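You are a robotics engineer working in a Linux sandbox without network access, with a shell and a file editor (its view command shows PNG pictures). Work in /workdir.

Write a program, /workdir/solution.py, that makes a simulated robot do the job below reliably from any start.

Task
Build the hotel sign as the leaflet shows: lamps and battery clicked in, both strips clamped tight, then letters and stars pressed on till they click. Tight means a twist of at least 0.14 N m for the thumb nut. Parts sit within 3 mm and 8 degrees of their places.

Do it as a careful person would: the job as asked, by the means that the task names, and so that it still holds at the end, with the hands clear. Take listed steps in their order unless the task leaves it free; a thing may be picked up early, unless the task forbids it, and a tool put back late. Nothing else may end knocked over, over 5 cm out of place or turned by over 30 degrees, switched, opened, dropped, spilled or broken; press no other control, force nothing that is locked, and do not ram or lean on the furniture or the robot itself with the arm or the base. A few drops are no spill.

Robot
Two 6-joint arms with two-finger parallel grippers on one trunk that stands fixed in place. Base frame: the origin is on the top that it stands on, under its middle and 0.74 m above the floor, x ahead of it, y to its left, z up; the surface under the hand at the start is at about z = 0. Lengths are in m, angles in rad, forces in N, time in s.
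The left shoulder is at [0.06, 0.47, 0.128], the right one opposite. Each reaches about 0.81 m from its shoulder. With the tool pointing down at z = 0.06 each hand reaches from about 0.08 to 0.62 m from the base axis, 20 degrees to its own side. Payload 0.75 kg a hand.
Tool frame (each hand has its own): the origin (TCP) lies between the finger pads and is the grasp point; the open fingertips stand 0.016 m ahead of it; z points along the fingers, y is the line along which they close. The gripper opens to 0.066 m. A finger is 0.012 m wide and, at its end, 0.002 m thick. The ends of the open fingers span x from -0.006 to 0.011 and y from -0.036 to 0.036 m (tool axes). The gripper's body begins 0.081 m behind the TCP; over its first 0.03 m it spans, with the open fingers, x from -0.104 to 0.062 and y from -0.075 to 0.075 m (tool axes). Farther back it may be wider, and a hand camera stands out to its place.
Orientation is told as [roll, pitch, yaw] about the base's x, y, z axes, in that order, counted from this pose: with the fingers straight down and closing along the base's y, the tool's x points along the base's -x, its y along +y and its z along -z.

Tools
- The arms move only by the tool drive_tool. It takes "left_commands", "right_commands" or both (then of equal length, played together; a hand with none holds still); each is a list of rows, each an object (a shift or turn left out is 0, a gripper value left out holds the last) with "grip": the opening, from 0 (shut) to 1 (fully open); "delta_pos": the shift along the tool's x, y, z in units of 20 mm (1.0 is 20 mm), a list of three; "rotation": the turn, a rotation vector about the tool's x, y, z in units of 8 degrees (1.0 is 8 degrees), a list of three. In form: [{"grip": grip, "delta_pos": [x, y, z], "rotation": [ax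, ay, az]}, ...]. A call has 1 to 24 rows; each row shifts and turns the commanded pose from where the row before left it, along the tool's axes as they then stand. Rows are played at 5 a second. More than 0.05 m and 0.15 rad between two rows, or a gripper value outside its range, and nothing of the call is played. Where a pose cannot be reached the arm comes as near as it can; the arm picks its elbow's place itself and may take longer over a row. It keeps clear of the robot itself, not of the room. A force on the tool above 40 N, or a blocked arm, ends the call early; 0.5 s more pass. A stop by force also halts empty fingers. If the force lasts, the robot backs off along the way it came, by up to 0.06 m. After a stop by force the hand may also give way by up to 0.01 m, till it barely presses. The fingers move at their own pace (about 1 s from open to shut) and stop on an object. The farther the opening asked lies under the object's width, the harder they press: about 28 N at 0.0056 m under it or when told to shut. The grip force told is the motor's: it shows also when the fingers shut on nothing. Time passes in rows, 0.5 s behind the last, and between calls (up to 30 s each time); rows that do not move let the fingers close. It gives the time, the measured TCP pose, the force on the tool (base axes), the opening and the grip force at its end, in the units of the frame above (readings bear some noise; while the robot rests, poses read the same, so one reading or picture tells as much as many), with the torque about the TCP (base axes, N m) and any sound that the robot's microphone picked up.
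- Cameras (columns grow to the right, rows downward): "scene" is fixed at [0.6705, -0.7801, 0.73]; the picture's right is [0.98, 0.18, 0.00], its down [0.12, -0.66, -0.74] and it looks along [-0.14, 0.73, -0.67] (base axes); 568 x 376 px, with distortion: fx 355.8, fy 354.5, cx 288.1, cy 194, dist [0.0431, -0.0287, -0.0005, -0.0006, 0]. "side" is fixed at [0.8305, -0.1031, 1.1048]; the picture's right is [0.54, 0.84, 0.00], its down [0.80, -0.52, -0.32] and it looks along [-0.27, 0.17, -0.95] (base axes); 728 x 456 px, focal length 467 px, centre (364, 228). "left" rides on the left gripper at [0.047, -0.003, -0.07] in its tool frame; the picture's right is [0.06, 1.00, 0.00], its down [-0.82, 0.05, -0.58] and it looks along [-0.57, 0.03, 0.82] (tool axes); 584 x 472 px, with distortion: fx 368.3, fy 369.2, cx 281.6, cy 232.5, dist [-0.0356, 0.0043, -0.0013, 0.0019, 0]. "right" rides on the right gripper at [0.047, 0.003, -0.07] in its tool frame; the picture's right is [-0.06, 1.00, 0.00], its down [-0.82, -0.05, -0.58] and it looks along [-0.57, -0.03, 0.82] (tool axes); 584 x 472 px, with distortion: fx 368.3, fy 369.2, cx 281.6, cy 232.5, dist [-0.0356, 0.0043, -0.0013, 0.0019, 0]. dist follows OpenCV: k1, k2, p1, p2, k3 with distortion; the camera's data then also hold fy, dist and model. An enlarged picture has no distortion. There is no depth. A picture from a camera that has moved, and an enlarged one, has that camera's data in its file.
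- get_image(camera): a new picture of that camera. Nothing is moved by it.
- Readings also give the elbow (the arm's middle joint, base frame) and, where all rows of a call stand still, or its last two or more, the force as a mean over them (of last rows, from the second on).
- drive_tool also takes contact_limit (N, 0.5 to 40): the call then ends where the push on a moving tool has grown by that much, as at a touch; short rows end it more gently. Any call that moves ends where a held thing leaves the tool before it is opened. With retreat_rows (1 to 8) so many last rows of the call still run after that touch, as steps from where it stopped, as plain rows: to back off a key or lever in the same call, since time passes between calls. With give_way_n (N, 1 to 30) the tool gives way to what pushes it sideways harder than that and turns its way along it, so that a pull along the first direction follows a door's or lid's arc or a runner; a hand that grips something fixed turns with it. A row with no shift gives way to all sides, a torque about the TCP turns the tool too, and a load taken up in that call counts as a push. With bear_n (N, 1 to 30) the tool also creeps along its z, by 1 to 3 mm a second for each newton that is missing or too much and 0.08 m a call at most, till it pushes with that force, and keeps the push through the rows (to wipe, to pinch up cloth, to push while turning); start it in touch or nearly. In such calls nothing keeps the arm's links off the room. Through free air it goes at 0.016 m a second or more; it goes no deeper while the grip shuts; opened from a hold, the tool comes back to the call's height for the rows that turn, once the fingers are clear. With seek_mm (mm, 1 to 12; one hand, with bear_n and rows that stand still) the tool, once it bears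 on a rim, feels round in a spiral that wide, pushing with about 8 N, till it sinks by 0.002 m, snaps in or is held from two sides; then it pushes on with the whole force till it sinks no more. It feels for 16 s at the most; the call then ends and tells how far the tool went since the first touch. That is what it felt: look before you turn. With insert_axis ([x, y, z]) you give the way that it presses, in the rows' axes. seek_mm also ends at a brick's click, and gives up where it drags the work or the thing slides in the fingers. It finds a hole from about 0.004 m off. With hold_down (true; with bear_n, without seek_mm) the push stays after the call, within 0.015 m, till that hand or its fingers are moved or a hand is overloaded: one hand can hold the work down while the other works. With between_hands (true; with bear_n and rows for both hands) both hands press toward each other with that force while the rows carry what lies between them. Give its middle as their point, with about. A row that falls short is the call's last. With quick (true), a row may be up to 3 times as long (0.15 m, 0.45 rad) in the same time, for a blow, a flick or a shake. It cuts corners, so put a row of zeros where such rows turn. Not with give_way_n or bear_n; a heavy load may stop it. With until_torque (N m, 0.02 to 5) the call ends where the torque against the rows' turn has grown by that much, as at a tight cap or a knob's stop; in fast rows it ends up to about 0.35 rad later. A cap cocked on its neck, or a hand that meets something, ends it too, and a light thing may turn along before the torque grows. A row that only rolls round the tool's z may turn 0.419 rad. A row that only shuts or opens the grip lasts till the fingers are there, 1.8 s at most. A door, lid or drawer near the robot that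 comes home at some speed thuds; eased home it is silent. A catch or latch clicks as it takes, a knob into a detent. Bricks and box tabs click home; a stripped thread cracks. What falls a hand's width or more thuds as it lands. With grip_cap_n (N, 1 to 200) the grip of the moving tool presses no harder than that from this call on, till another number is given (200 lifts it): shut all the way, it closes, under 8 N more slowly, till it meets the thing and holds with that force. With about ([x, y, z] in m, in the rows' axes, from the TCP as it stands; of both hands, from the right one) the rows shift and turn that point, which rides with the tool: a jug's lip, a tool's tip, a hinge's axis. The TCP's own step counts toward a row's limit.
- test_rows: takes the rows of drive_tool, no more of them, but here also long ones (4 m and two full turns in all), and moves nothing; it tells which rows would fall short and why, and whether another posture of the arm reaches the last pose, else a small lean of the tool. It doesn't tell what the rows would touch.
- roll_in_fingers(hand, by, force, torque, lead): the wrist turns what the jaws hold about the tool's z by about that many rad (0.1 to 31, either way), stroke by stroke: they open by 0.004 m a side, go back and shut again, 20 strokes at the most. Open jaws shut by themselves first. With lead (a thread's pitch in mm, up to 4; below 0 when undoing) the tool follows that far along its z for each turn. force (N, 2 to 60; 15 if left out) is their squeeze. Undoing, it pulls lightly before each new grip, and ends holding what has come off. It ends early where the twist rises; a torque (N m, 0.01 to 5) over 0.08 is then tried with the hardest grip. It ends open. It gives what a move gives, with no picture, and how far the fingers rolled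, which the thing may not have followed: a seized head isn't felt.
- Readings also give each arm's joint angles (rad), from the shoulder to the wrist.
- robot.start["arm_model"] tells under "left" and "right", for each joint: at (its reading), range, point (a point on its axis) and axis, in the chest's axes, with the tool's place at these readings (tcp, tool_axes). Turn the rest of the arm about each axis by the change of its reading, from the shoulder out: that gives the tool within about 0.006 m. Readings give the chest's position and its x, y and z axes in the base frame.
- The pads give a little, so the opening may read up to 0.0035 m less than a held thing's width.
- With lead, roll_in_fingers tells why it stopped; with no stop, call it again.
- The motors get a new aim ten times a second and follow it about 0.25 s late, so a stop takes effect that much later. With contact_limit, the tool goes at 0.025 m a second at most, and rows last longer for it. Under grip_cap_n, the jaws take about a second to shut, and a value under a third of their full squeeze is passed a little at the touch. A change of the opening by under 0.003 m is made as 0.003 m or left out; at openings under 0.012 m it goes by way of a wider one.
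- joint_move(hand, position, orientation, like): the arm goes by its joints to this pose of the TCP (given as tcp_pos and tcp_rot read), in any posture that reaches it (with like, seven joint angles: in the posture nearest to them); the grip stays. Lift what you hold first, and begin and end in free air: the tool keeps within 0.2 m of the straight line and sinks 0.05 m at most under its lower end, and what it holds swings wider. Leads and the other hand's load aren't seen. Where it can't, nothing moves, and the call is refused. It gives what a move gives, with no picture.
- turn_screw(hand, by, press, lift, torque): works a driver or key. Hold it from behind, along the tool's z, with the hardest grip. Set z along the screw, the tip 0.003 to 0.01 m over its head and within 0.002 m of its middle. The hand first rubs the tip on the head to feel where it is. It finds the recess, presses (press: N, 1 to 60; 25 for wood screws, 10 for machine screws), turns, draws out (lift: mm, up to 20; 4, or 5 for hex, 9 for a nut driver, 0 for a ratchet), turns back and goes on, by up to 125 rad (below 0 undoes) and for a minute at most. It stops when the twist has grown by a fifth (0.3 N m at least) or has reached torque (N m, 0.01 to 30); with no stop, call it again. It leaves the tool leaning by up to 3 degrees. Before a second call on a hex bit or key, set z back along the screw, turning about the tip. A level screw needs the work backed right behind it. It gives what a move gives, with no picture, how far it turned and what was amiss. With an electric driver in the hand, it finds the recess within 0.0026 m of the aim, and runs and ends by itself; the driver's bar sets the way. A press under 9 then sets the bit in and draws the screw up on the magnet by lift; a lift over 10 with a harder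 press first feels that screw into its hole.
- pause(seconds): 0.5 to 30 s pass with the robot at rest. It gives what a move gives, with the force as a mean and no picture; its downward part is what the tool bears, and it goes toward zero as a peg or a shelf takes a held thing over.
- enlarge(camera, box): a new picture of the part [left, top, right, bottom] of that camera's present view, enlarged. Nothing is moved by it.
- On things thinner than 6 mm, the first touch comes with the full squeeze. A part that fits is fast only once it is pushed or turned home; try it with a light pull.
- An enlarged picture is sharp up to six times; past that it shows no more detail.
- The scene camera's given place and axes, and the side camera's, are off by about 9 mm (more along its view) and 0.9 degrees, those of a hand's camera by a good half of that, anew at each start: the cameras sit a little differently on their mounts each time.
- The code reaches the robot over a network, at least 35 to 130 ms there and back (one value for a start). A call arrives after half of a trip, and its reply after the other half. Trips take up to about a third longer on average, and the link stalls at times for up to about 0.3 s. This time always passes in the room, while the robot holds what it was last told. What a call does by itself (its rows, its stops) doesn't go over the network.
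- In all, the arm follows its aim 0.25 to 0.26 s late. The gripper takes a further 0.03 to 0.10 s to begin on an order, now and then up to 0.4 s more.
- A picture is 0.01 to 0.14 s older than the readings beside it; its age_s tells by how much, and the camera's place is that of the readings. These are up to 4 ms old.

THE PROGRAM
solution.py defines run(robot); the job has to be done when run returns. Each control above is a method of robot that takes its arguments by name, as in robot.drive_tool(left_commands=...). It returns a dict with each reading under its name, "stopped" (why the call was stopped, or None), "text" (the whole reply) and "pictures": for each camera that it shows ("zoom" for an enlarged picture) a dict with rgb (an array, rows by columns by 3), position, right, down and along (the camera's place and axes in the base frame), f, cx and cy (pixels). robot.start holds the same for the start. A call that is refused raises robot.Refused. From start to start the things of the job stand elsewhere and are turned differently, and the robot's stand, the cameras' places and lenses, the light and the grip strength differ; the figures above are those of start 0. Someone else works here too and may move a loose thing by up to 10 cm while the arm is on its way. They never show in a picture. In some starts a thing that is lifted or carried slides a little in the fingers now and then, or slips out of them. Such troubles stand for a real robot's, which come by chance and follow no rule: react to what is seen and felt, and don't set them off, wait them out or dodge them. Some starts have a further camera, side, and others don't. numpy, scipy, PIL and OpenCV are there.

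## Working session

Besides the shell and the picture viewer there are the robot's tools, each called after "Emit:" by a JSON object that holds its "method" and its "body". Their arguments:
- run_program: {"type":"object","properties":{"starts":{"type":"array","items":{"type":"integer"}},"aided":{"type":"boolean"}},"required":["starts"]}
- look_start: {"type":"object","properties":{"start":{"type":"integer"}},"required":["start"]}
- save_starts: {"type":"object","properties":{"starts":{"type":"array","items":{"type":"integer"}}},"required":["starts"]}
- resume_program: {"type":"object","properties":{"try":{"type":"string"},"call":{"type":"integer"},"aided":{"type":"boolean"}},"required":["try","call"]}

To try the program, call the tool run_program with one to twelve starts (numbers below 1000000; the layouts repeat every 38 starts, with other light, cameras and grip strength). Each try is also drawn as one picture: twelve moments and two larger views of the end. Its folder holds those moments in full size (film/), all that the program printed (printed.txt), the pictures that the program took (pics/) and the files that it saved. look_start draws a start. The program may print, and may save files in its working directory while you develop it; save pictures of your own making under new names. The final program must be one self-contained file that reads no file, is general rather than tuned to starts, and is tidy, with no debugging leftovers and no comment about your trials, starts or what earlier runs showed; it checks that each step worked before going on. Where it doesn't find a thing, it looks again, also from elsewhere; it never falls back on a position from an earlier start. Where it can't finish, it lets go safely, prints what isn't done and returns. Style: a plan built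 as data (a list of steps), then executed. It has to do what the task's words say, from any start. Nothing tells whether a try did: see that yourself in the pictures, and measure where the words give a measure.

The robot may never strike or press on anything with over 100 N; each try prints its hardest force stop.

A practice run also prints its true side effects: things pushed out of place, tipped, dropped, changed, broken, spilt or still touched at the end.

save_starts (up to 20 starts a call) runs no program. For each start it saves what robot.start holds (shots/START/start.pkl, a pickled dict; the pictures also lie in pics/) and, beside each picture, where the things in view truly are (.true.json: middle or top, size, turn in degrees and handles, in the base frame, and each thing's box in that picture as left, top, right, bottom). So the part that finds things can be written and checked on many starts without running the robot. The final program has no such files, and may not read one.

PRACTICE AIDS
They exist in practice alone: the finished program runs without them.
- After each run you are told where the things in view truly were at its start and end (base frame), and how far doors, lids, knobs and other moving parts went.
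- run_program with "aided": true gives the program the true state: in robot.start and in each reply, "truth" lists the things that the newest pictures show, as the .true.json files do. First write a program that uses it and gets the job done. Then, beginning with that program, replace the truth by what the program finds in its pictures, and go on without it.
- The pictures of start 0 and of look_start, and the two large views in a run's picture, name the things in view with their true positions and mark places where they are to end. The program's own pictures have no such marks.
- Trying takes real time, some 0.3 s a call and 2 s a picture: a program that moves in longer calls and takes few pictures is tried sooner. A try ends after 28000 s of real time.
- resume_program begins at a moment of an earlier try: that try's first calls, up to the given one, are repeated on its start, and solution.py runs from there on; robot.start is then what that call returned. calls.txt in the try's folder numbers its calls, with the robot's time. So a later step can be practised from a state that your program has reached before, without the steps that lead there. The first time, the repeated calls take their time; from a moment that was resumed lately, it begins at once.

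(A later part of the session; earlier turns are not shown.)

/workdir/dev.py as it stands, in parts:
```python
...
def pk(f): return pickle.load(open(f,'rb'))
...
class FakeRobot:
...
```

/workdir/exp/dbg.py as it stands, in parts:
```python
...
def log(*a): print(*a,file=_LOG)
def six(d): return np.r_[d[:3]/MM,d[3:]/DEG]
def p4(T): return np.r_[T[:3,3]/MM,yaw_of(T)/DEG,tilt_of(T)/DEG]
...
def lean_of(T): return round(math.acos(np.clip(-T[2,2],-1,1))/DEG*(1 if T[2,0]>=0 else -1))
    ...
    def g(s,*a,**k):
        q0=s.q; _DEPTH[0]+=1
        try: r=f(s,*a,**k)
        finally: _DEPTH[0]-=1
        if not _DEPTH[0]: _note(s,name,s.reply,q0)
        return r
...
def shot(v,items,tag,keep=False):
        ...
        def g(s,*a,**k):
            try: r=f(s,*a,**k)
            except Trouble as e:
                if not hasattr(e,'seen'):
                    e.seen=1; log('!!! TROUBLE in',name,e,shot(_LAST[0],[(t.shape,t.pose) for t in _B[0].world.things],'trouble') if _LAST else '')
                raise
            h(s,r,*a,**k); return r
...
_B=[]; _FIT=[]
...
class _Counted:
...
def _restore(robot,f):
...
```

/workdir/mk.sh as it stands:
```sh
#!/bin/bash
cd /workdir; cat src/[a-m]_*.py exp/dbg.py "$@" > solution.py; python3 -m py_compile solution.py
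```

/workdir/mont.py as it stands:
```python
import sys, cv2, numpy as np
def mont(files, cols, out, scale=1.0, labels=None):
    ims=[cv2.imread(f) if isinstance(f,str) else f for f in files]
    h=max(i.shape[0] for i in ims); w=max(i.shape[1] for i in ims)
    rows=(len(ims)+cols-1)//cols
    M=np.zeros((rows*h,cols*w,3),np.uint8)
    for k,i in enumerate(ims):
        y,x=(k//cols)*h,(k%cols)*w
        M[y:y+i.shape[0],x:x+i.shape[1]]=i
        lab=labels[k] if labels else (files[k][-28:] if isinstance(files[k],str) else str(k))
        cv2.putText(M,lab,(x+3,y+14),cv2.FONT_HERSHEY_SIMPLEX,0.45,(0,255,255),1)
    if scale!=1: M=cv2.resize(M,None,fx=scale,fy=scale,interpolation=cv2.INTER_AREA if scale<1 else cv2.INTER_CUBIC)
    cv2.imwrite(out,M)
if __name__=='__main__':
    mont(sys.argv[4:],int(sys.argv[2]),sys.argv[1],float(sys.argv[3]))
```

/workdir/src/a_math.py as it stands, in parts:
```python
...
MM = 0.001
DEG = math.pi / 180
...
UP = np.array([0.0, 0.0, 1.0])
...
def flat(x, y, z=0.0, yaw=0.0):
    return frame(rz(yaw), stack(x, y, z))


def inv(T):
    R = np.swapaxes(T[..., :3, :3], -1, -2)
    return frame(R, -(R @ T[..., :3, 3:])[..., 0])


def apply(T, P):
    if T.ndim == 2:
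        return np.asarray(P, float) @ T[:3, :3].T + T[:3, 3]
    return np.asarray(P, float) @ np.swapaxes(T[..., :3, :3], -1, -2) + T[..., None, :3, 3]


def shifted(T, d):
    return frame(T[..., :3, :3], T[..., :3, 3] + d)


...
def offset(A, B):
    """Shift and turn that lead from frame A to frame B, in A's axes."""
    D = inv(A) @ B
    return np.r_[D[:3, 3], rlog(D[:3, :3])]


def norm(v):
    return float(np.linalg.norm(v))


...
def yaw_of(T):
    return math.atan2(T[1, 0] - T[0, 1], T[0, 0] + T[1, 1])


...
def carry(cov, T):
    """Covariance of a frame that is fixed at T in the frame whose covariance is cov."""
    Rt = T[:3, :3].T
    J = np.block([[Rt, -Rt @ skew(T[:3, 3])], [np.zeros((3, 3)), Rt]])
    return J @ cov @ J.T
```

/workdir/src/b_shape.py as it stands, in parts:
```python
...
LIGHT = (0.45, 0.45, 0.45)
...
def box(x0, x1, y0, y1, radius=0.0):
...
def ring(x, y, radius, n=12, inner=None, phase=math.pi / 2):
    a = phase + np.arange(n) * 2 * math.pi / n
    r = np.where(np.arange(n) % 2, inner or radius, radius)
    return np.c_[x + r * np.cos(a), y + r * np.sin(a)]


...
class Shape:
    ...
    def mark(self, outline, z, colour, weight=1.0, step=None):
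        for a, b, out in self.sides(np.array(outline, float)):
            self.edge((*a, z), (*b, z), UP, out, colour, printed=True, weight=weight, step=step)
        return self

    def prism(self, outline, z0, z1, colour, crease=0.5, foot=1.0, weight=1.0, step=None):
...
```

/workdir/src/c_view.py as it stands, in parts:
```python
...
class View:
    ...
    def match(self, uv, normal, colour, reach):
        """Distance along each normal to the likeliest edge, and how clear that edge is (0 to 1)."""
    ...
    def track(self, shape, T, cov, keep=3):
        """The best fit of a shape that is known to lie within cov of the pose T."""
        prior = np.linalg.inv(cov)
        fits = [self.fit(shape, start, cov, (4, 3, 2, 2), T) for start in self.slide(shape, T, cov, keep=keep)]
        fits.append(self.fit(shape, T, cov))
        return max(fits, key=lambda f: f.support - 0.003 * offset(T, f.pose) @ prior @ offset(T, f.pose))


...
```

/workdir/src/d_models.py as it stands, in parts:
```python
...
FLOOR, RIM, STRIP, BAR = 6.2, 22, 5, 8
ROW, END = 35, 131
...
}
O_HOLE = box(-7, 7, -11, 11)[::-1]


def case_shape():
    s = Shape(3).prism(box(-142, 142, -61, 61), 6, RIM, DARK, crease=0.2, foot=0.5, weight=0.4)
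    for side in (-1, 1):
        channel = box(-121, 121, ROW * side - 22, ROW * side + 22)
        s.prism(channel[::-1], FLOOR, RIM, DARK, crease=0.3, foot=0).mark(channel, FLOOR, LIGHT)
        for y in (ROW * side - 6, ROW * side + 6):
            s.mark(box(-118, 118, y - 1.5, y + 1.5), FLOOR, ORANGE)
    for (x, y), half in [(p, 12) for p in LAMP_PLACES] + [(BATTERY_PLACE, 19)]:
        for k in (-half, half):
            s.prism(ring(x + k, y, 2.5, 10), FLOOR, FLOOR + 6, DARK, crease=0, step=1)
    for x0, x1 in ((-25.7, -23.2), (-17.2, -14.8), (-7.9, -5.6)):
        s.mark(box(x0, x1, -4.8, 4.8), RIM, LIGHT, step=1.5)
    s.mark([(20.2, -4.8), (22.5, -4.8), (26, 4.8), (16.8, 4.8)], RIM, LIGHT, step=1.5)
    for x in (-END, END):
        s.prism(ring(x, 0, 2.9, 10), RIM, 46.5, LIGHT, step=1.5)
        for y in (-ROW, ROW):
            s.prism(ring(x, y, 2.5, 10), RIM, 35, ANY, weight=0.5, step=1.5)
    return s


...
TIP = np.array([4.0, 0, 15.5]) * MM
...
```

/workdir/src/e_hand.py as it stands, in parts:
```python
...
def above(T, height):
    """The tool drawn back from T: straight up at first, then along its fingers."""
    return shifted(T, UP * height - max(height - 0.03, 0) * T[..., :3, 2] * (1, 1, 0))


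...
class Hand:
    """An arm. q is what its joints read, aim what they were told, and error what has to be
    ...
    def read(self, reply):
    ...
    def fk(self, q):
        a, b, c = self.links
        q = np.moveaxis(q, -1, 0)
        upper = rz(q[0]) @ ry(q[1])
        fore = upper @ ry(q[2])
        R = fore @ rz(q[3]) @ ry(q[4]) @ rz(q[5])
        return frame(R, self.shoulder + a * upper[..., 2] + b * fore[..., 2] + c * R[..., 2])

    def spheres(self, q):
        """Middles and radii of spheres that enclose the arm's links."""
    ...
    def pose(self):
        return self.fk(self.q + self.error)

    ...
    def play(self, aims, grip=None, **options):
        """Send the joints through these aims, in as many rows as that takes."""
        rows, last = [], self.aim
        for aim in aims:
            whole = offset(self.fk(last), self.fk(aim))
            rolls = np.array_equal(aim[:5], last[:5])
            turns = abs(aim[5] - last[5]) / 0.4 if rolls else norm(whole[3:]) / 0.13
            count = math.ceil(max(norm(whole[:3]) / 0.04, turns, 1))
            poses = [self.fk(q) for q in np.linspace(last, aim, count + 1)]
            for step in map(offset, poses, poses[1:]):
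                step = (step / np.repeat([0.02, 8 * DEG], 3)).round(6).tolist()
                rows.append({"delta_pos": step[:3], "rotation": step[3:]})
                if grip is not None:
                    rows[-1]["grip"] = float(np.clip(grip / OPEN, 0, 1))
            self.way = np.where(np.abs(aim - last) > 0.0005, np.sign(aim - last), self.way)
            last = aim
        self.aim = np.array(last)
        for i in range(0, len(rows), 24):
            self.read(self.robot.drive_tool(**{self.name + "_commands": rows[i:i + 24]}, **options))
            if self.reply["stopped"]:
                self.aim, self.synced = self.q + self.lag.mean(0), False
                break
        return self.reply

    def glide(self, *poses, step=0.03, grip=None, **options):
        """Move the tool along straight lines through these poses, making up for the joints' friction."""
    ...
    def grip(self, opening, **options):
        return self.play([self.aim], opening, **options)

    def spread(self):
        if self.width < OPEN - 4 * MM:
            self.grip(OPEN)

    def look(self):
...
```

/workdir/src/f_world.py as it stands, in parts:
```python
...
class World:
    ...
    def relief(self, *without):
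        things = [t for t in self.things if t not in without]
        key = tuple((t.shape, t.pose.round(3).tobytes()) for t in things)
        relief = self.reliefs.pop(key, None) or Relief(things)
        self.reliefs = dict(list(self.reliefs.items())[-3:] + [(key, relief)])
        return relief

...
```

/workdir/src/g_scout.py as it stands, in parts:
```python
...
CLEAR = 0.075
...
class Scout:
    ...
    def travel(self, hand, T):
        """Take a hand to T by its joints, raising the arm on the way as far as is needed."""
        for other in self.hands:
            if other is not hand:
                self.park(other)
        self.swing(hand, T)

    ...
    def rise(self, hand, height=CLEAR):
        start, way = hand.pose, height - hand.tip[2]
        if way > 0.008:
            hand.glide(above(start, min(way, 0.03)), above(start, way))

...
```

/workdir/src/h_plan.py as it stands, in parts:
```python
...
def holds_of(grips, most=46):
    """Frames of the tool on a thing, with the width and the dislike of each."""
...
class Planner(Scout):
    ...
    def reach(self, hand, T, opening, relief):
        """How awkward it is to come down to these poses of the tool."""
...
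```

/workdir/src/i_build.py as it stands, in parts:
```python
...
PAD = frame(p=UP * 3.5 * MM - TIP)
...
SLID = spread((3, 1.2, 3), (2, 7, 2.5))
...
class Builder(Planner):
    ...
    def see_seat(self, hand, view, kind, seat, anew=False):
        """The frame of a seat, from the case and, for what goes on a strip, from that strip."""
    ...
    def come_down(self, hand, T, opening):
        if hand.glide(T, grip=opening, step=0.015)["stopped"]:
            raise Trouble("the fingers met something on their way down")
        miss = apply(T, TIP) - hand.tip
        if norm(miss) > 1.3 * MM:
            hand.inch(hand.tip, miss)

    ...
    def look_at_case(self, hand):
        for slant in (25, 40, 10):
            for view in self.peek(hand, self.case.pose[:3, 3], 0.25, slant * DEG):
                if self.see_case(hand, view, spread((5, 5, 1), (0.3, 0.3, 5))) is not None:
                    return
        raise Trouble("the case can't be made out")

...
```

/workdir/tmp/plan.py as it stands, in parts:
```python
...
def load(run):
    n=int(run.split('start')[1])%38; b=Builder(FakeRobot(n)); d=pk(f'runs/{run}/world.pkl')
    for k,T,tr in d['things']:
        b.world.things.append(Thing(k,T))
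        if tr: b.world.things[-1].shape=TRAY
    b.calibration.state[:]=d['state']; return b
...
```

View /workdir/tmp/m.png

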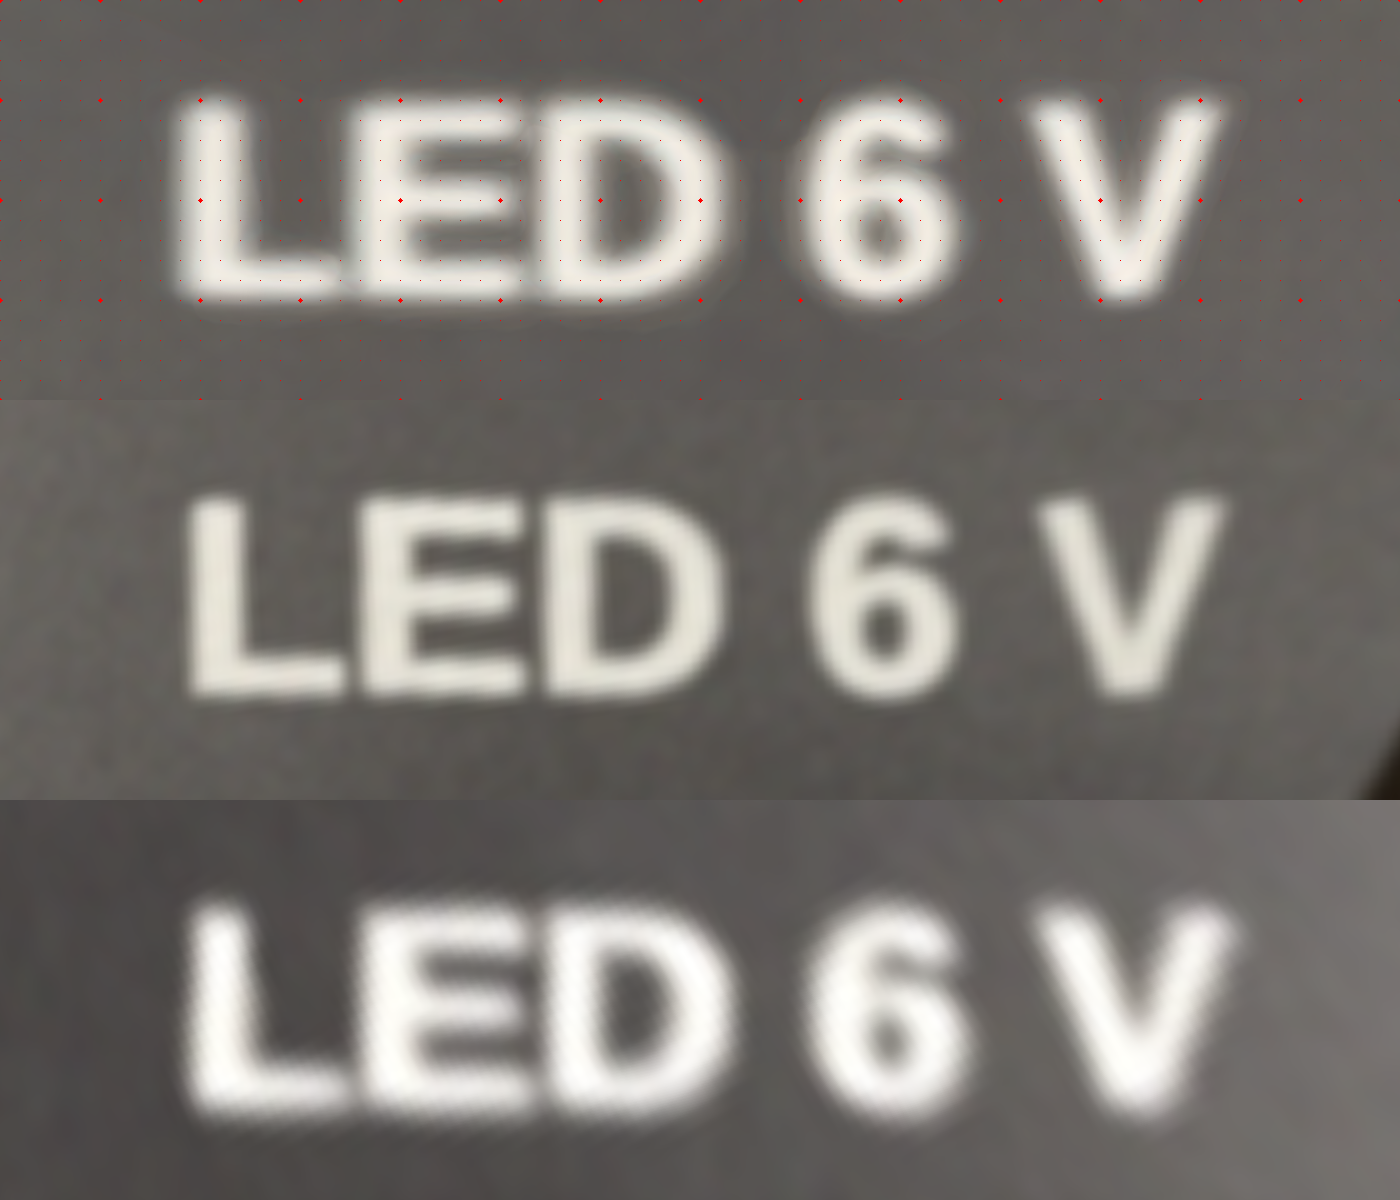

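```bash
cd /workdir && sed -n 54,67p runs/019_start37/log.txt | cut -c1-240;  sed -n 222,290p runs/019_start37/log.txt | grep "glide\|DRAG\|case\|grip" | cut -c1-200; grep -h leaflet runs/019_start37/log.txt; python3 - <<'E'
import json,glob
for n in (3,37):
    for f in glob.glob(f'/workdir/shots/{n}/pics/*scene*.true.json'):
        d=json.load(open(f)); d=d if isinstance(d,list) else d.get('things',d)
        print([t for t in d if 'leaf' in str(t.get('name',''))])
E
cat tmp/arm.py | head -30
```

```text
STEP 1 set the case within reach call 48 t 57.2 cpu 20 MB 193
  DRAG [471  16   0 102   0] -> [471 141   0 177   0] ('left', [50, 0, 13], -8, np.int64(11), 11)
     l jump #49 t 61.4 tip [458.8  74.4  96.3] dq [-319  635 -920 -594   35 -662] lag [ -3  -3 -17  -4  -3  -5] F [-9.9 10.1 -1.3] Mz -0.02 w 66.0 0.0  
   case 0.89 [471.1  16.5   0.  102.5   0.1] err [ 0.6 -0.   0.  -1.6  0.1  1.3] v023
     l glide #51 t 62.5 tip [460.3  67.3  43.2] dq [  -7   59   70   -3 -121    0] lag [ -5   7 -13   0   0  -8] F [ 1.8 -0.5  2.9] Mz -0.03 w 38.0 0.1  
     l glide #53 t 63.9 tip [460.   66.3  11.5] dq [ -2  40  33   0 -64   4] lag [ -3  -4   3  -3 -12   2] F [ 1.5 -1.3  2.6] Mz 0.02 w 38.0 0.1  
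     l inch #54 t 64.8 tip [461.   64.9  10.5] dq [  0   0   4  -2 -13   0] lag [  0 -24 -13  -4  -2   3] F [-5.5  5.9 -2.7] Mz 0.0 w 38.0 0.1  
     l grip #55 t 65.8 tip [460.7  64.6  10.6] dq [ 0  0  0 -2  0  0] lag [  0 -24 -13  -2  -2   3] F [-3.4  2.8 -0.8] Mz 0.04 w 25.7 33.0  
     l glide #56 t 70.8 tip [418.9 138.9  10.6] dq [  -16  -281   511   196  -219 -1358] lag [ 13 -47   6   1  -3 -38] F [  8.  -12.    0.3] Mz -0.57 w 31.0 32.5  
     l grip #57 t 72.2 tip [419.6 143.2   9.8] dq [  9  -5  11  -4  -4 -35] lag [  4 -42  -5   5   1  -3] F [ 7.1 -8.9 -3. ] Mz 0.03 w 38.6 0.8  
     l glide #58 t 73.4 tip [411.8 146.6  73.9] dq [  -7 -108  -51   -7  159    9] lag [ -2 -34 -34  -4  15   7] F [ 0.6 -0.2 -5.4] Mz -0.02 w 38.3 0.0  
     l jump #59 t 74.7 tip [401.2 147.5 138.1] dq [  42   56 -311 -136  419  300] lag [  2  -1 -17  -5   8   0] F [-8.7  8.2 -3.6] Mz 0.01 w 38.3 0.1  
     l grip #60 t 76.7 tip [401.7 146.4 137.1] dq [ 0  2  0 -2 -5  2] lag [  2  -3 -17  -3  13  -2] F [ 3.8 -3.2  2.1] Mz 0.02 w 66.0 0.1  
   case 0.90 [473.9 119.    0.  158.5   0.1] err [ 0.5 -0.1  0.  -1.5 -0.1  1.2] v024
STEP 6 set the case within reach call 198 t 202.5 cpu 34 MB 195
  DRAG [474 120   0 159   0] -> [474  -5   0  84   0] ('left', [50, 0, 13], -8, np.int64(12), 12)
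     l grip #200 t 209.1 tip [422.3 139.9  79.7] dq [ 0  0  0  2  0 -7] lag [  1 -45   1  -1  -3  -2] F [ 6.8 -6.4 -1.4] Mz -0.01 w 66.0 0.0  
   case 0.77 [474.3 119.9   0.  158.8   0. ] err [ 0.7  0.2 -0.3 -1.6 -0.   1.4] v078
     l glide #202 t 210.3 tip [427.7 138.1  43.1] dq [   5   47   47    3 -106   -2] lag [  3  -4   8   1 -16  -5] F [ 1.3 -0.7  3.1] Mz -0.01 w 38.0 0.1  
     l glide #204 t 211.7 tip [427.8 138.6  14.1] dq [  2  38  42   0 -82  -9] lag [ 1 -1  2  4 -8 -1] F [ 0.4 -1.6  4.2] Mz 0.0 w 38.0 0.2  
     l grip #206 t 213.6 tip [427.5 138.3  11.6] dq [ 0  0  2 -2  0  0] lag [  0 -24  -2   1  -5  -1] F [ 2.4 -2.9 -0.3] Mz 0.01 w 25.7 32.9  
     l glide #207 t 219.0 tip [481.8  53.1   6.9] dq [   8  463 -845 -171  454 1286] lag [-13  -3 -26  -9  -2  65] F [-11.9  14.9  -0.2] Mz 0.94 w 36.0 33.0  
     l grip #208 t 220.2 tip [481.5  49.    7.4] dq [-5  1 -3 -2 -9 63] lag [ -8  -4 -23  -7   7   2] F [-7.4  9.4 -0.2] Mz 0.03 w 38.6 1.8  
     l glide #209 t 221.6 tip [480.2  54.   65.9] dq [   5    0 -196    0  210  -15] lag [  4  -7 -33  -2  16  -6] F [-5.8  5.6 -1. ] Mz -0.02 w 38.0 0.1  
     l glide #210 t 222.4 tip [480.6  55.3  71.2] dq [  2  27 -71   0  52  -9] lag [  2 -12  -5  -2  -1   1] F [-12.   10.1  -2.2] Mz 0.02 w 38.0 0.1  
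     l grip #212 t 224.8 tip [450.7  89.6 107.4] dq [-2 -2  0  3  7 -4] lag [  0 -46  -4  -1  -4   1] F [ 3.8 -3.  -1.8] Mz -0.02 w 66.0 0.1  
   case 0.32 [494.9  17.4  -0.  113.9   0. ] err [ 0.7  0.1 -0.1 -1.6 -0.   1.3] v079
  DRAG [495  17   0 114   0] -> [470  17   0 -96   0] ('left', [44, -59, 14], -15, np.int64(14), 20)
   case 0.77 [494.4  17.4  -0.1 113.9   0.1] err [ 0.6  0.  -0.1 -1.6  0.1  1.2] v080
     l glide #216 t 231.6 tip [531.9  85.4  40.2] dq [  -3   82   39   -3 -124   -3] lag [ -6   0 -17  -8  10  -1] F [ 1.7 -1.5  2.7] Mz -0.01 w 15.5 0.0  
     l glide #218 t 232.7 tip [529.2  83.5  10.2] dq [ -2  35  35 -11 -54  17] lag [-2 -8 -1 -2 -7 -1] F [-2.2  1.1  1.8] Mz 0.0 w 15.5 0.2  
     l grip #220 t 234.6 tip [531.1  80.6  14. ] dq [-2  0  0  0 -5 -2] lag [  2 -26  -9   2   4  -2] F [ 4.  -2.8  1.9] Mz -0.01 w 4.0 33.1  
     l glide #222 t 241.5 tip [408.4  36.1  15.6] dq [ -333   -33    55   389   234 -2190] lag [ -2   3 -18   9   3 -61] F [-12.6  18.3  -0.7] Mz -0.96 w 16.8 32.7  [('the left upper arm leant on some
     l grip #223 t 242.7 tip [409.3  34.9  17.3] dq [  0   0  -6   0   1 -35] lag [ -2   3 -12   9   2 -26] F [-9.6 14.2  0.8] Mz -0.44 w 17.2 9.3  [('the left upper arm leant on something, up to 13 N
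     l glide #224 t 244.6 tip [403.7  33.8  71.5] dq [  -7  -35 -117  -10  156   33] lag [  0 -25  -4   0   0   0] F [-1.4  2.7 -0.5] Mz -0.04 w 14.5 0.0 stopped in row 3 (left hand): the held thing l
     l grip #226 t 247.9 tip [418.2  65.1 112. ] dq [ 3 -9  4 -7 -5  4] lag [  2 -51  -3  -1  -1   1] F [  9.1 -11.3   0.6] Mz -0.02 w 66.0 0.0  
   case 0.11 [439.8 -23.6   0.  175.8   0. ] err [ 0.6 -0.1 -0.1 -1.6  0.   1.2] v081
  DRAG [440 -24   0 176   0] -> [ 477    1    0 -102    0] ('right', [49, 0, 13], -15, np.int64(13), 13)
   case 0.77 [440.6 -23.    0.  175.8   0.1] err [ 1.2  0.   0.6 -2.5 -2.3  2. ] v082
     r glide #231 t 257.1 tip [391.8 -18.1  45.4] dq [ -19   78   26   -1 -102    4] lag [ -1  -3  12  -8 -12   8] F [2.1 3.5 3. ] Mz -0.06 w 38.0 0.1  
     r glide #233 t 258.5 tip [391.4 -19.4  14.3] dq [  0  28  55  -7 -80  21] lag [ 6  1 -2 -9 -4  7] F [2.5 2.1 3.2] Mz -0.07 w 38.0 0.1  
     r grip #235 t 260.4 tip [392.2 -18.4  13.7] dq [0 0 0 0 0 2] lag [  0 -24  -1  -1  -4   5] F [ 0.7  2.8 -0.1] Mz 0.06 w 25.7 33.2  
     r glide #236 t 265.8 tip [462.5 -44.8   7.5] dq [ -260    60   -92   429   -39 -1796] lag [ -6 -51  -8  -5   6 -57] F [11.4 14.6 -0.4] Mz -0.91 w 34.3 32.8  
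     r grip #237 t 267.0 tip [463.3 -47.5   8.1] dq [ -4  -2   1   0   7 -59] lag [ -2 -49  -9  -5  -1   2] F [ 3.8  5.4 -3.6] Mz -0.04 w 38.0 0.4  
     r glide #238 t 268.2 tip [462.3 -59.   68.3] dq [-14 -77 -64  -9 155  16] lag [  1 -54 -14  -1   3   5] F [-1.7  0.8 -5. ] Mz -0.04 w 38.0 0.1  
     r grip #240 t 270.4 tip [443.8 -85.9 106.8] dq [ 0 -2 -4 -2  5  0] lag [  4 -45 -20  -1   8   3] F [ 3.   2.6 -3.3] Mz -0.01 w 66.0 0.0  
   case 0.23 [ 489.1  -14.2   -0.  -126.8    0. ] err [ 1.1 -0.1  0.5 -2.4 -2.2  1.9] v083
  DRAG [ 489  -14    0 -127    0] -> [489  -2   0 -97   0] ('right', [100, 0, 13], -8, np.int64(4), 4)
   case 0.76 [ 488.7  -14.     0.  -126.8    0. ] err [ 1.1 -0.   0.4 -2.4 -2.2  2. ] v084
     r glide #244 t 277.6 tip [427.3 -94.3  39.5] dq [   8   41   61   -1 -117    4] lag [ 0 -2 -1 -3 -8  1] F [3.5 1.4 4.1] Mz 0.04 w 38.0 0.0  
     r glide #246 t 279.0 tip [426.9 -95.2  11.2] dq [ -1  30  47   3 -81  -7] lag [-2  1 -8  0 -3  1] F [ 0.  -0.4  3.6] Mz 0.01 w 38.0 0.2  
     r grip #248 t 280.9 tip [429.7 -92.9  11.2] dq [ 0  0  0  3 -3 -2] lag [  0 -27 -19  -3   5   1] F [ 0.3  0.6 -0.6] Mz 0.04 w 25.7 32.9  
     r glide #249 t 283.1 tip [470.7 -95.5   7.4] dq [ -86  139 -242   93  155 -602] lag [-13  -5 -15  -8   3 -44] F [-11.5  -5.5   0.4] Mz -0.55 w 29.7 32.9  
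     r grip #250 t 284.1 tip [474.5 -99.    6.9] dq [ -9   2  -2   0   0 -44] lag [ -4  -7 -13  -8   3   0] F [-7.9 -3.2  1.6] Mz -0.03 w 38.0 1.3  
     r glide #251 t 285.4 tip [ 473.1 -106.2   72.2] dq [ -8 -68 -99  -7 181  14] lag [ -2 -56  -7   0  -7   1] F [-1.1 -0.8 -4.5] Mz 0.03 w 37.6 0.1  
     r grip #253 t 287.6 tip [454.7 -82.9 131.2] dq [ 4  0 -2 -6  0  2] lag [  0  -7 -12   1   4   4] F [-8.3 -7.9 -2.8] Mz 0.03 w 65.3 0.0  
   case 0.82 [ 507.1   -9.5   -0.  -112.3    0.1] err [ 1.   0.   0.4 -2.4 -2.1  1.9] v085
  DRAG [ 507  -10    0 -112    0] -> [470 -10   0 -90   0] ('right', [24, 0, 13], 22, np.int64(3), 3)
   case 0.81 [ 507.    -9.9    0.  -112.2    0.1] err [ 1.1  0.   0.4 -2.6 -2.   2. ] v086
     r glide #257 t 295.2 tip [497.  -35.1  36.6] dq [  6  77  -4  14 -87  -6] lag [  5  -5 -20   0  -5   2] F [-11.9  -9.8  -0.7] Mz 0.07 w 37.6 0.1  
     r glide #259 t 296.4 tip [498.4 -32.8  12.1] dq [  1  30  32  13 -72 -15] lag [ 5 -4 -3 -1  0 -3] F [3.3 2.1 3.2] Mz 0.06 w 37.6 0.0  
     r grip #261 t 298.5 tip [498.1 -31.9  14.6] dq [ 0  0 -5 -2  6  3] lag [  0 -29  -5   5  -3  -6] F [-7.8 -6.7 -1. ] Mz -0.1 w 25.7 32.5  
     r glide #262 t 300.3 tip [473.1 -33.6  13.1] dq [ -17   -5   16  124   87 -418] lag [ -1 -53   3   5  14 -31] F [14.2 12.9 -4. ] Mz -0.47 w 26.1 32.7  
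     r grip #263 t 301.2 tip [470.  -34.5  14.2] dq [  0  -5   5   5  10 -27] lag [ -1 -48  -2   0   4  -4] F [11.8  9.7 -2.9] Mz -0.1 w 38.0 0.0  
     r glide #264 t 302.4 tip [468.7 -45.9  73.7] dq [-14 -87 -45 -21 136  39] lag [ -5 -55  -9   1  -1  -5] F [-1.5 -0.4 -5.4] Mz -0.07 w 38.0 0.0  
     r grip #266 t 304.7 tip [479.6 -31.3 138.3] dq [  0  -6  12   9 -12  -8] lag [ -3 -48  -4   1   0   1] F [13.8  9.4  1. ] Mz 0.16 w 66.0 0.1  
   case 0.83 [474.4  -9.8   0.  -93.3   0.1] err [ 1.   0.   0.3 -2.5 -1.9  1.5] v087
  find {'leaflet': 1} leaflet 0.85/1.00 [313  26  17  89  60]
  find {'leaflet': 1} leaflet 0.81/0.82 [305  54   6  89  60]
[]
[]
exec(open('/workdir/dev.py').read())
h=Hand(FakeRobot(8),'right'); LF=pk('tmp/leaflets.pkl'); print(h.links,h.zero,h.sign,h.shoulder)
def gaps(q,T):
    up=rz(q[0])@ry(q[1]); el=h.shoulder+h.links[0]*up[:,2]; wr=el+h.links[1]*(up@ry(q[2]))[:,2]
    knee=h.shoulder+0.3*(up@ry(-math.atan2(.06,.3)))[:,2]; out=[]
    for a,b in ((h.shoulder,el),(h.shoulder,knee),(el,wr)):
        P=np.linspace(a,b,60); L=apply(inv(T),P); d=L-L.clip((-0.21,0,-0.003),(0.21,0.297,0)); k=np.linalg.norm(d,axis=1).argmin()
        out.append('%3.0f@%.2f'%(norm(d[k])*1000,k/59)+str(np.round(-(d[k]@T[:3,:3].T@up)[:2]*1000).astype(int)))
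    return out
for d in sorted(glob.glob('runs/016_*')):
    s=int(d.split('start')[1]); hh=Hand(FakeRobot(s),'right')
    for n in ('v003_cal','v004_cal'):
        v,_=loadv(f'{d}/{n}.pkl'); q=hh.ik(v.camera@inv(hh.mount))
        print(s,n,q[:3],gaps(q,leaning(*LF[s])),gaps(q,leaning(0.377,-0.168,8*DEG)) if s==8 else '')
```

```bash
cd /workdir && python3 - <<'E'
import re
s=open('src/d_models.py').read()
old=s[s.index("    for x0, x1 in ((-25.7, -23.2)"):s.index("    for x in (-END, END):\n        s.prism(ring(x, 0, 2.9")]
s=s.replace(old,"    for outline in LETTERING:\n        s.mark(outline, RIM, LIGHT, step=1)\n")
s=s.replace("O_HOLE = box(-7, 7, -11, 11)[::-1]\n","""O_HOLE = box(-7, 7, -11, 11)[::-1]
LETTERING = (
    [(-25.7, -5), (-18, -5), (-18, -3), (-23.1, -3), (-23.1, 5), (-25.7, 5)],
    [(-17.2, -5), (-9, -5), (-9, -3), (-14.7, -3), (-14.7, -0.8), (-9.5, -0.8), (-9.5, 1), (-14.7, 1),
     (-14.7, 3), (-9.1, 3), (-9.1, 5), (-17.2, 5)],
    [(-8, -5), (-3, -5), (-0.3, -3.7), (1, -1.2), (1, 1.2), (-0.3, 3.7), (-3, 5), (-8, 5)],
    [(-5.5, 3), (-3.2, 2.9), (-1.7, 1.2), (-1.7, -1.2), (-3.2, -2.9), (-5.5, -3)],
    [(9, -5.2), (11.5, -4.3), (12.6, -1.8), (11.6, 0.9), (8, 1.8), (12, 2.8), (9.3, 5.1), (6.4, 3.8),
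     (5.2, 0), (6.3, -4)],
    [(20, -5), (22.7, -5), (26.1, 5), (23.6, 5), (21.4, -2.6), (19.1, 5), (16.6, 5)],
)
""")
open('src/d_models.py','w').write(s)

s=open('src/e_hand.py').read()
old=s[s.index("        rows, last = [], self.aim\n"):s.index("                step = (step / np.repeat")]
new='''        rows, last = [], self.aim
        for aim in aims:
            most = 0.4 if np.array_equal(aim[:5], last[:5]) else 0.13
            for count in range(1, 200):
                poses = self.fk(np.linspace(last, aim, count + 1))
                steps = np.array(list(map(offset, poses, poses[1:])))
                if (np.linalg.norm(steps.reshape(-1, 2, 3), axis=2) < (0.04, most)).all() \\
                        and np.abs(aim - last).max() < 0.4 * count:
                    break
            for step in steps:
'''
s=s.replace(old,new)
open('src/e_hand.py','w').write(s)
E
cat > exp/lift.py <<'E'

def run(robot):
    robot=_Counted(robot); b,k0=_restore(robot,'/workdir/runs/019_start37/step01.pkl'); _B[:]=[b]
    hand=b.left
    holds,width,dis=holds_of([(0,0,10,90,26,0)])
    c=b.reach(hand,b.case.pose@holds,width+12*MM,b.world.relief()); hold=holds[c.argmin()]; opening=38*MM
    log(c.min(),lean_of(hold))
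    b.travel(hand,above(b.case.pose@hold,CLEAR)); hand.spread()
    case=b.see_seat(hand,hand.look(),'case',np.eye(4),anew=True)
    hand.glide(above(case@hold,0.028),grip=opening)
    b.come_down(hand,b.see_seat(hand,hand.look(),'case',np.eye(4))@hold,opening)
    hold=inv(b.case.pose)@hand.pose; log('tip',apply(hold,TIP)*1000)
    hand.grip(0,grip_cap_n=200)
    def see():
        v=hand.look(); f=v.track(b.case.shape,hand.pose@inv(hold),carry(SLID,PAD@inv(hold)))
        log('  held %.2f'%f.support,p4(f.pose),six(offset(hand.pose@inv(hold),f.pose)),shot(v,[(b.case.shape,f.pose)],'held'))
    see(); T=hand.pose
    for z in (0.005,0.01,0.02,0.03,0.04):
        hand.glide(shifted(T,UP*z),step=0.005); see()
    hand.glide(shifted(T,UP*0.03),step=0.005); see()
    start=b.case.pose
    path=[flat(start[0,3],start[1,3]+0.012*k,0.03,yaw_of(start)+7*DEG*k) for k in range(1,11)]
    hand.glide(*(p@hold for p in path),step=0.013); see()
    hand.glide(*(p@hold for p in path[::-1][1:]),step=0.013); see()
    T=hand.pose
    hand.glide(shifted(T,-UP*0.03),step=0.005); see()
    hand.grip(opening); b.rise(hand); b.look_at_case(hand)
E
./mk.sh exp/lift.py
```

```text
(no output)
```

Emit:
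{"method": "resume_program", "body": {"try": "019_start37", "call": 48}}

```text
start 37: the program ran to its end; ended at 106 s after 34 calls; force stops 0; side effects: none; picture: runs/020_start37/film.png
truly, at the start (base frame, m): light box case middle [0.471, 0.017, 0.024], turned 102.0 degrees; letter strip middle [0.53, -0.293, 0.022], turned 180.0 degrees; star strip middle [0.53, -0.375, 0.022], turned 180.0 degrees; clamp bar middle [0.393, -0.227, 0.016], turned -104.0 degrees; clamp bar middle [0.46, -0.177, 0.02], turned 90.0 degrees; lamp module middle [0.386, 0.241, 0.013], turned -53.0 degrees; lamp module middle [0.341, 0.373, 0.007], turned 104.0 degrees; lamp module middle [0.465, 0.369, 0.013], turned 4.0 degrees; lamp module middle [0.502, 0.46, 0.013], turned 78.0 degrees; battery pack middle [0.585, -0.205, 0.014], turned 90.0 degrees; thumb nut middle [0.65, -0.23, 0.013], turned 90.0 degrees; thumb nut middle [0.65, -0.178, 0.013], turned 90.0 degrees; h-shaped letter middle [0.567, 0.345, 0.013], turned 90.0 degrees; o-shaped letter middle [0.646, 0.232, 0.013], turned -127.0 degrees; t-shaped letter middle [0.642, 0.425, 0.013], turned 90.0 degrees; e-shaped letter middle [0.553, 0.227, 0.013], turned 90.0 degrees
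truly, at the end (base frame, m): light box case middle [0.481, 0.085, 0.024], turned -119.0 degrees; letter strip middle [0.53, -0.293, 0.022], turned 180.0 degrees; star strip middle [0.53, -0.375, 0.022], turned 180.0 degrees; clamp bar middle [0.393, -0.227, 0.016], turned -104.0 degrees; clamp bar middle [0.46, -0.177, 0.02], turned 90.0 degrees; lamp module middle [0.395, 0.261, 0.013], turned -54.0 degrees; lamp module middle [0.341, 0.373, 0.007], turned 104.0 degrees; lamp module middle [0.476, 0.387, 0.013], turned 4.0 degrees; lamp module middle [0.515, 0.477, 0.013], turned 77.0 degrees; battery pack middle [0.585, -0.205, 0.014], turned 90.0 degrees; thumb nut middle [0.65, -0.23, 0.013], turned 90.0 degrees; thumb nut middle [0.65, -0.178, 0.013], turned 90.0 degrees; h-shaped letter middle [0.577, 0.361, 0.013], turned 89.0 degrees; o-shaped letter middle [0.654, 0.246, 0.013], turned -128.0 degrees; t-shaped letter middle [0.654, 0.439, 0.013], turned 88.0 degrees; e-shaped letter middle [0.561, 0.243, 0.013], turned 89.0 degrees
```

```bash
cd /workdir; d=$(ls -d runs/* | tail -1); cut -c1-220 $d/log.txt
```

```text
0.19028817319073923 22
     l jump #49 t 61.0 tip [468.2  35.   94.7] dq [ -300   576  -757  -754  -262 -3721] lag [ -3  -5 -13  -7  -3  -4] F [-9.8  9.2 -1.4] Mz 0.03 w 66.0 0.0  
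   case 0.92 [471.2  16.3  -0.  102.3   0.1] err [ 0.4 -0.1  0.2 -1.2 -0.   1.2] v001
     l glide #51 t 62.2 tip [470.6  19.   40.8] dq [-14 106  -9 -20 -84   9] lag [ -6   9 -32   0   1  -4] F [-8.7  8.2 -0.5] Mz -0.07 w 38.0 0.1  
     l glide #53 t 63.4 tip [471.4  17.    9.6] dq [ -3  44  26  -8 -68  15] lag [-5 -1 -6 -2  0  0] F [ 1.4 -1.   4.5] Mz -0.07 w 38.0 0.1  
     l inch #54 t 64.3 tip [470.8  15.3  11.6] dq [ 0  0 -5 -9  4  2] lag [  0 -23 -15  -5  -5   2] F [-4.2  2.9 -0.6] Mz -0.06 w 38.0 0.1  
tip [-0.7  0.  11.6]
     l grip #55 t 65.5 tip [470.9  14.2  12.1] dq [ 0  0  0 -5 -4  7] lag [  0 -23 -15   0  -1  -5] F [-1.6  0.8 -0.6] Mz 0.14 w 25.7 33.2  
  held 0.82 [470.5  16.   -0.  102.3   0.1] [ 1.3  0.1 -0.5  0.  -0.2  0.2] v002
     l glide #57 t 66.4 tip [469.3  16.7  12.2] dq [ 0  0 -5  8 21 -3] lag [  0 -51 -11  -4  -5  -4] F [-3.6  1.8 -7.6] Mz 0.06 w 25.7 33.0  
  held 0.82 [468.8  18.5   0.1 102.1   0.2] [ 1.1  0.  -0.5  0.   0.7  0.3] v003
     l glide #59 t 67.8 tip [469.1  17.3  13.4] dq [ 0  0 -6  4 11 -9] lag [  0 -57 -11 -10  -5   1] F [ 3.7 -2.4 -7.4] Mz -0.07 w 25.7 32.9  
  held 0.82 [468.6  19.2   1.3 102.4   0.5] [ 1.   0.  -0.5  0.   0.8  0.3] v004
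     l glide #61 t 69.4 tip [467.8  18.6  14. ] dq [ 0 -2  0  2 10 -2] lag [  0 -66 -25  -7   9  -5] F [ 7.8 -6.8 -9.9] Mz 0.01 w 25.7 33.2  
  held 0.81 [467.3  20.5   1.9 102.4   0.7] [ 0.9  0.  -0.6  0.   1.1  0.4] v005
     l glide #63 t 71.3 tip [466.2  19.7  17.4] dq [  0   0 -15   3  30  -9] lag [  0 -76 -25  -6   4  -3] F [  3.6  -1.9 -13.1] Mz 0.07 w 25.7 33.5  
  held 0.81 [465.5  21.6   5.3 102.4   1.4] [ 0.9  0.  -0.6  0.1  1.4  0.4] v006
     l glide #65 t 73.5 tip [465.5  20.2  23.9] dq [  0  -2 -21   4  33 -10] lag [  0 -83 -21  -7  -4  -1] F [  2.2  -2.  -13.4] Mz -0.02 w 25.7 32.8  
  held 0.82 [464.7  22.1  11.9 102.5   2. ] [ 0.8  0.1 -0.6  0.1  1.4  0.4] v007
     l glide #67 t 75.2 tip [467.4  19.1  20.5] dq [  0  -2  19  -2 -35  16] lag [  0 -72 -11  -8  -2  -3] F [ 9.9 -9.2 -9.1] Mz -0.04 w 25.7 33.5  
  held 0.82 [466.9  20.9   8.4 102.1   0.9] [ 0.9  0.1 -0.6  0.1  1.4  0.4] v008
     l glide #71 t 90.4 tip [468.2 139.1  23.7] dq [ -20 -282  499  557 -202 4756] lag [ -3 -77   0   4   1  -1] F [  9.4  -8.  -11.3] Mz -0.02 w 25.7 32.9  
  held 0.82 [469.9 139.2   7.7 172.8   3.3] [-2.8 -0.  -4.3 -0.2  4.7  0.3] v009
     l glide #74 t 97.5 tip [468.   81.5  28.6] dq [   13    73  -152  -315   -30 -1446] lag [  0 -25  -4   0   0   0] F [-0.3 -0.5 -0.4] Mz -0.01 w 0.0 26.0 stopped in row 4 (left hand): the held thing left the tool; th
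  held 0.10 [470.2  73.9  19.9 -95.8  38.4] [ 0.   0.1 -0.1 -0.9  0.4  1.2] v010
     l glide #76 t 99.5 tip [474.3  75.7  23.6] dq [  0   9  16   0 -73   0] lag [ 0 34 16 -3 -6  4] F [-4.1  4.  22.5] Mz 0.1 w 0.0 25.7  
  held 0.09 [476.1  68.3  14.9 -97.6  41.4] [-0.4 -0.7  0.   1.8  1.1 -1.2] v011
     l grip #78 t 101.0 tip [487.2  76.7  30.2] dq [ 15  -2  -7   6 -32   6] lag [-15  36  23  -9  26  -2] F [ 5.3 -0.3 23.1] Mz 0.03 w 35.6 0.0  
     l glide #79 t 102.4 tip [477.6  75.1  70.7] dq [-14 -70 -24   3  96  -2] lag [ -1 -57   1   0  11  -2] F [ 8.9 -8.4 -1.9] Mz 0.04 w 38.0 0.1  
     l jump #80 t 104.2 tip [427.6  84.  133.3] dq [ -50  171 -578    4  847 -642] lag [ -4  -2 -19  -1   6  -5] F [-10.2  12.6  -5.1] Mz -0.01 w 38.0 0.0  
     l grip #81 t 106.2 tip [427.9  83.7 133.9] dq [ 0  0 -2  0  0  0] lag [ -4  -2 -17  -1   6  -5] F [ 0.7 -0.8  0.7] Mz 0.0 w 66.0 0.0  
   case 0.22 [ 479.9   84.3   -0.  -118.8    0. ] err [ 0.5 -0.2  0.3 -1.6  0.1  1.3] v012
```

```bash
cd /workdir && cat > tmp/arm2.py <<'E'
from dev import *
import re
LF=pk('tmp/leaflets.pkl')
def qs(run,name,n):
    h=Hand(FakeRobot(n),name); q=h.q.copy(); out=[]
    for l in open(f'runs/{run}/log.txt'):
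        m=re.match(r'\s+([lr]) \w+ #(\d+) .*dq \[(.*?)\]',l)
        if m and m[1]==name[0]:
            q=q+np.array(m[3].split(),float)/1000; out.append((int(m[2]),q,'leant' in l and l[l.index('leant')-22:].strip()))
    return h,out
for run,n in (('019_start37',37),('019_start3',3),('019_start27',27)):
  d=pk(f'runs/{run}/world.pkl'); T=[t[1] for t in d['things'] if t[0]=='leaflet'][0]
  print(run,'leaflet',T[:3,3]*1000,yaw_of(T)/DEG,'scene-derived',np.array(LF[n])*[1000,1000,1/DEG])
  for i,name in enumerate(('left','right')):
    h,out=qs(run,name,n); err=d['state'][6*i:6*i+6]
    for c,q,leant in out:
        mid,rad=h.spheres(q+err); L=apply(inv(T),mid); dd=L-L.clip((-0.21,0,-0.01),(0.21,0.297,0)); g=np.linalg.norm(dd,axis=1)-rad; k=g.argmin()
        if g[k]<0.014 or leant: print(' ',name,c,'gap %.1f'%(g[k]*1000),'sphere',k,L[k]*1000,q[:3],leant)
E
python3 tmp/arm2.py; python3 -c "
import json,glob
d=json.load(open(glob.glob('/workdir/shots/37/pics/*scene*.true.json')[0])); print(str(d)[:600]); print([t['name'] if 'name' in t else t for t in (d if isinstance(d,list) else d.values())][:40])"
```

```text
019_start37 leaflet [304.7   54.07   5.91] 89.04883169255868 scene-derived [313.25  56.22  -1.75]
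  left 222 gap 10.6 sphere 12 [195.41 289.58  48.61] [-0.99  1.04  0.72] [('the left upper arm leant on something, up to 15 N', '')]
  left 223 gap 10.6 sphere 12 [195.41 289.58  48.61] [-0.99  1.04  0.71] [('the left upper arm leant on something, up to 13 N', '')]
  left 224 gap 11.2 sphere 12 [198.99 299.82  49.13] [-1.    1.01  0.6 ] [('the left upper arm leant on something, up to 12 N', '')]
019_start3 leaflet [280.   -84.58   5.8 ] 96.43295628541544 scene-derived [293.29 -92.91   6.51]
  right 46 gap 9.6 sphere 6 [-229.32  321.84    3.14] [0.99 1.   0.81] False
  right 47 gap 8.9 sphere 6 [-228.84  321.33    3.04] [0.99 1.   0.8 ] ('the right upper arm leant on something, up to 6 N', '')]
  right 48 gap 20.2 sphere 6 [-234.55  331.2     2.11] [1.   0.95 0.68] ('the right upper arm leant on something, up to 7 N', '')]
019_start27 leaflet [339.58 138.94   6.86] 94.4157350556575 scene-derived [343.72 141.54   4.04]
{'time_s': 0.0, 'things': [{'name': 'light box case', 'centre': [0.471, 0.017, 0.024], 'size': [0.284, 0.122, 0.047], 'yaw': 102.0, 'tilt': 0, 'foot_top_z': [0.0, 0.047], 'box': [224, 165, 294, 248]}, {'name': 'letter strip', 'centre': [0.53, -0.293, 0.022], 'size': [0.282, 0.05, 0.012], 'yaw': 180.0, 'tilt': 0, 'foot_top_z': [0.016, 0.028], 'box': [165, 264, 274, 329]}, {'name': 'star strip', 'centre': [0.53, -0.375, 0.022], 'size': [0.282, 0.05, 0.012], 'yaw': 180.0, 'tilt': 0, 'foot_top_z': [0.016, 0.028], 'box': [143, 289, 257, 361]}, {'name': 'clamp bar', 'centre': [0.393, -0.227, 0.016],Traceback (most recent call last):
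  File "<string>", line 3, in <module>
    d=json.load(open(glob.glob('/workdir/shots/37/pics/*scene*.true.json')[0])); print(str(d)[:600]); print([t['name'] if 'name' in t else t for t in (d if isinstance(d,list) else d.values())][:40])
                                                                                                                          ^^^^^^^^^^^
TypeError: argument of type 'float' is not iterable
```

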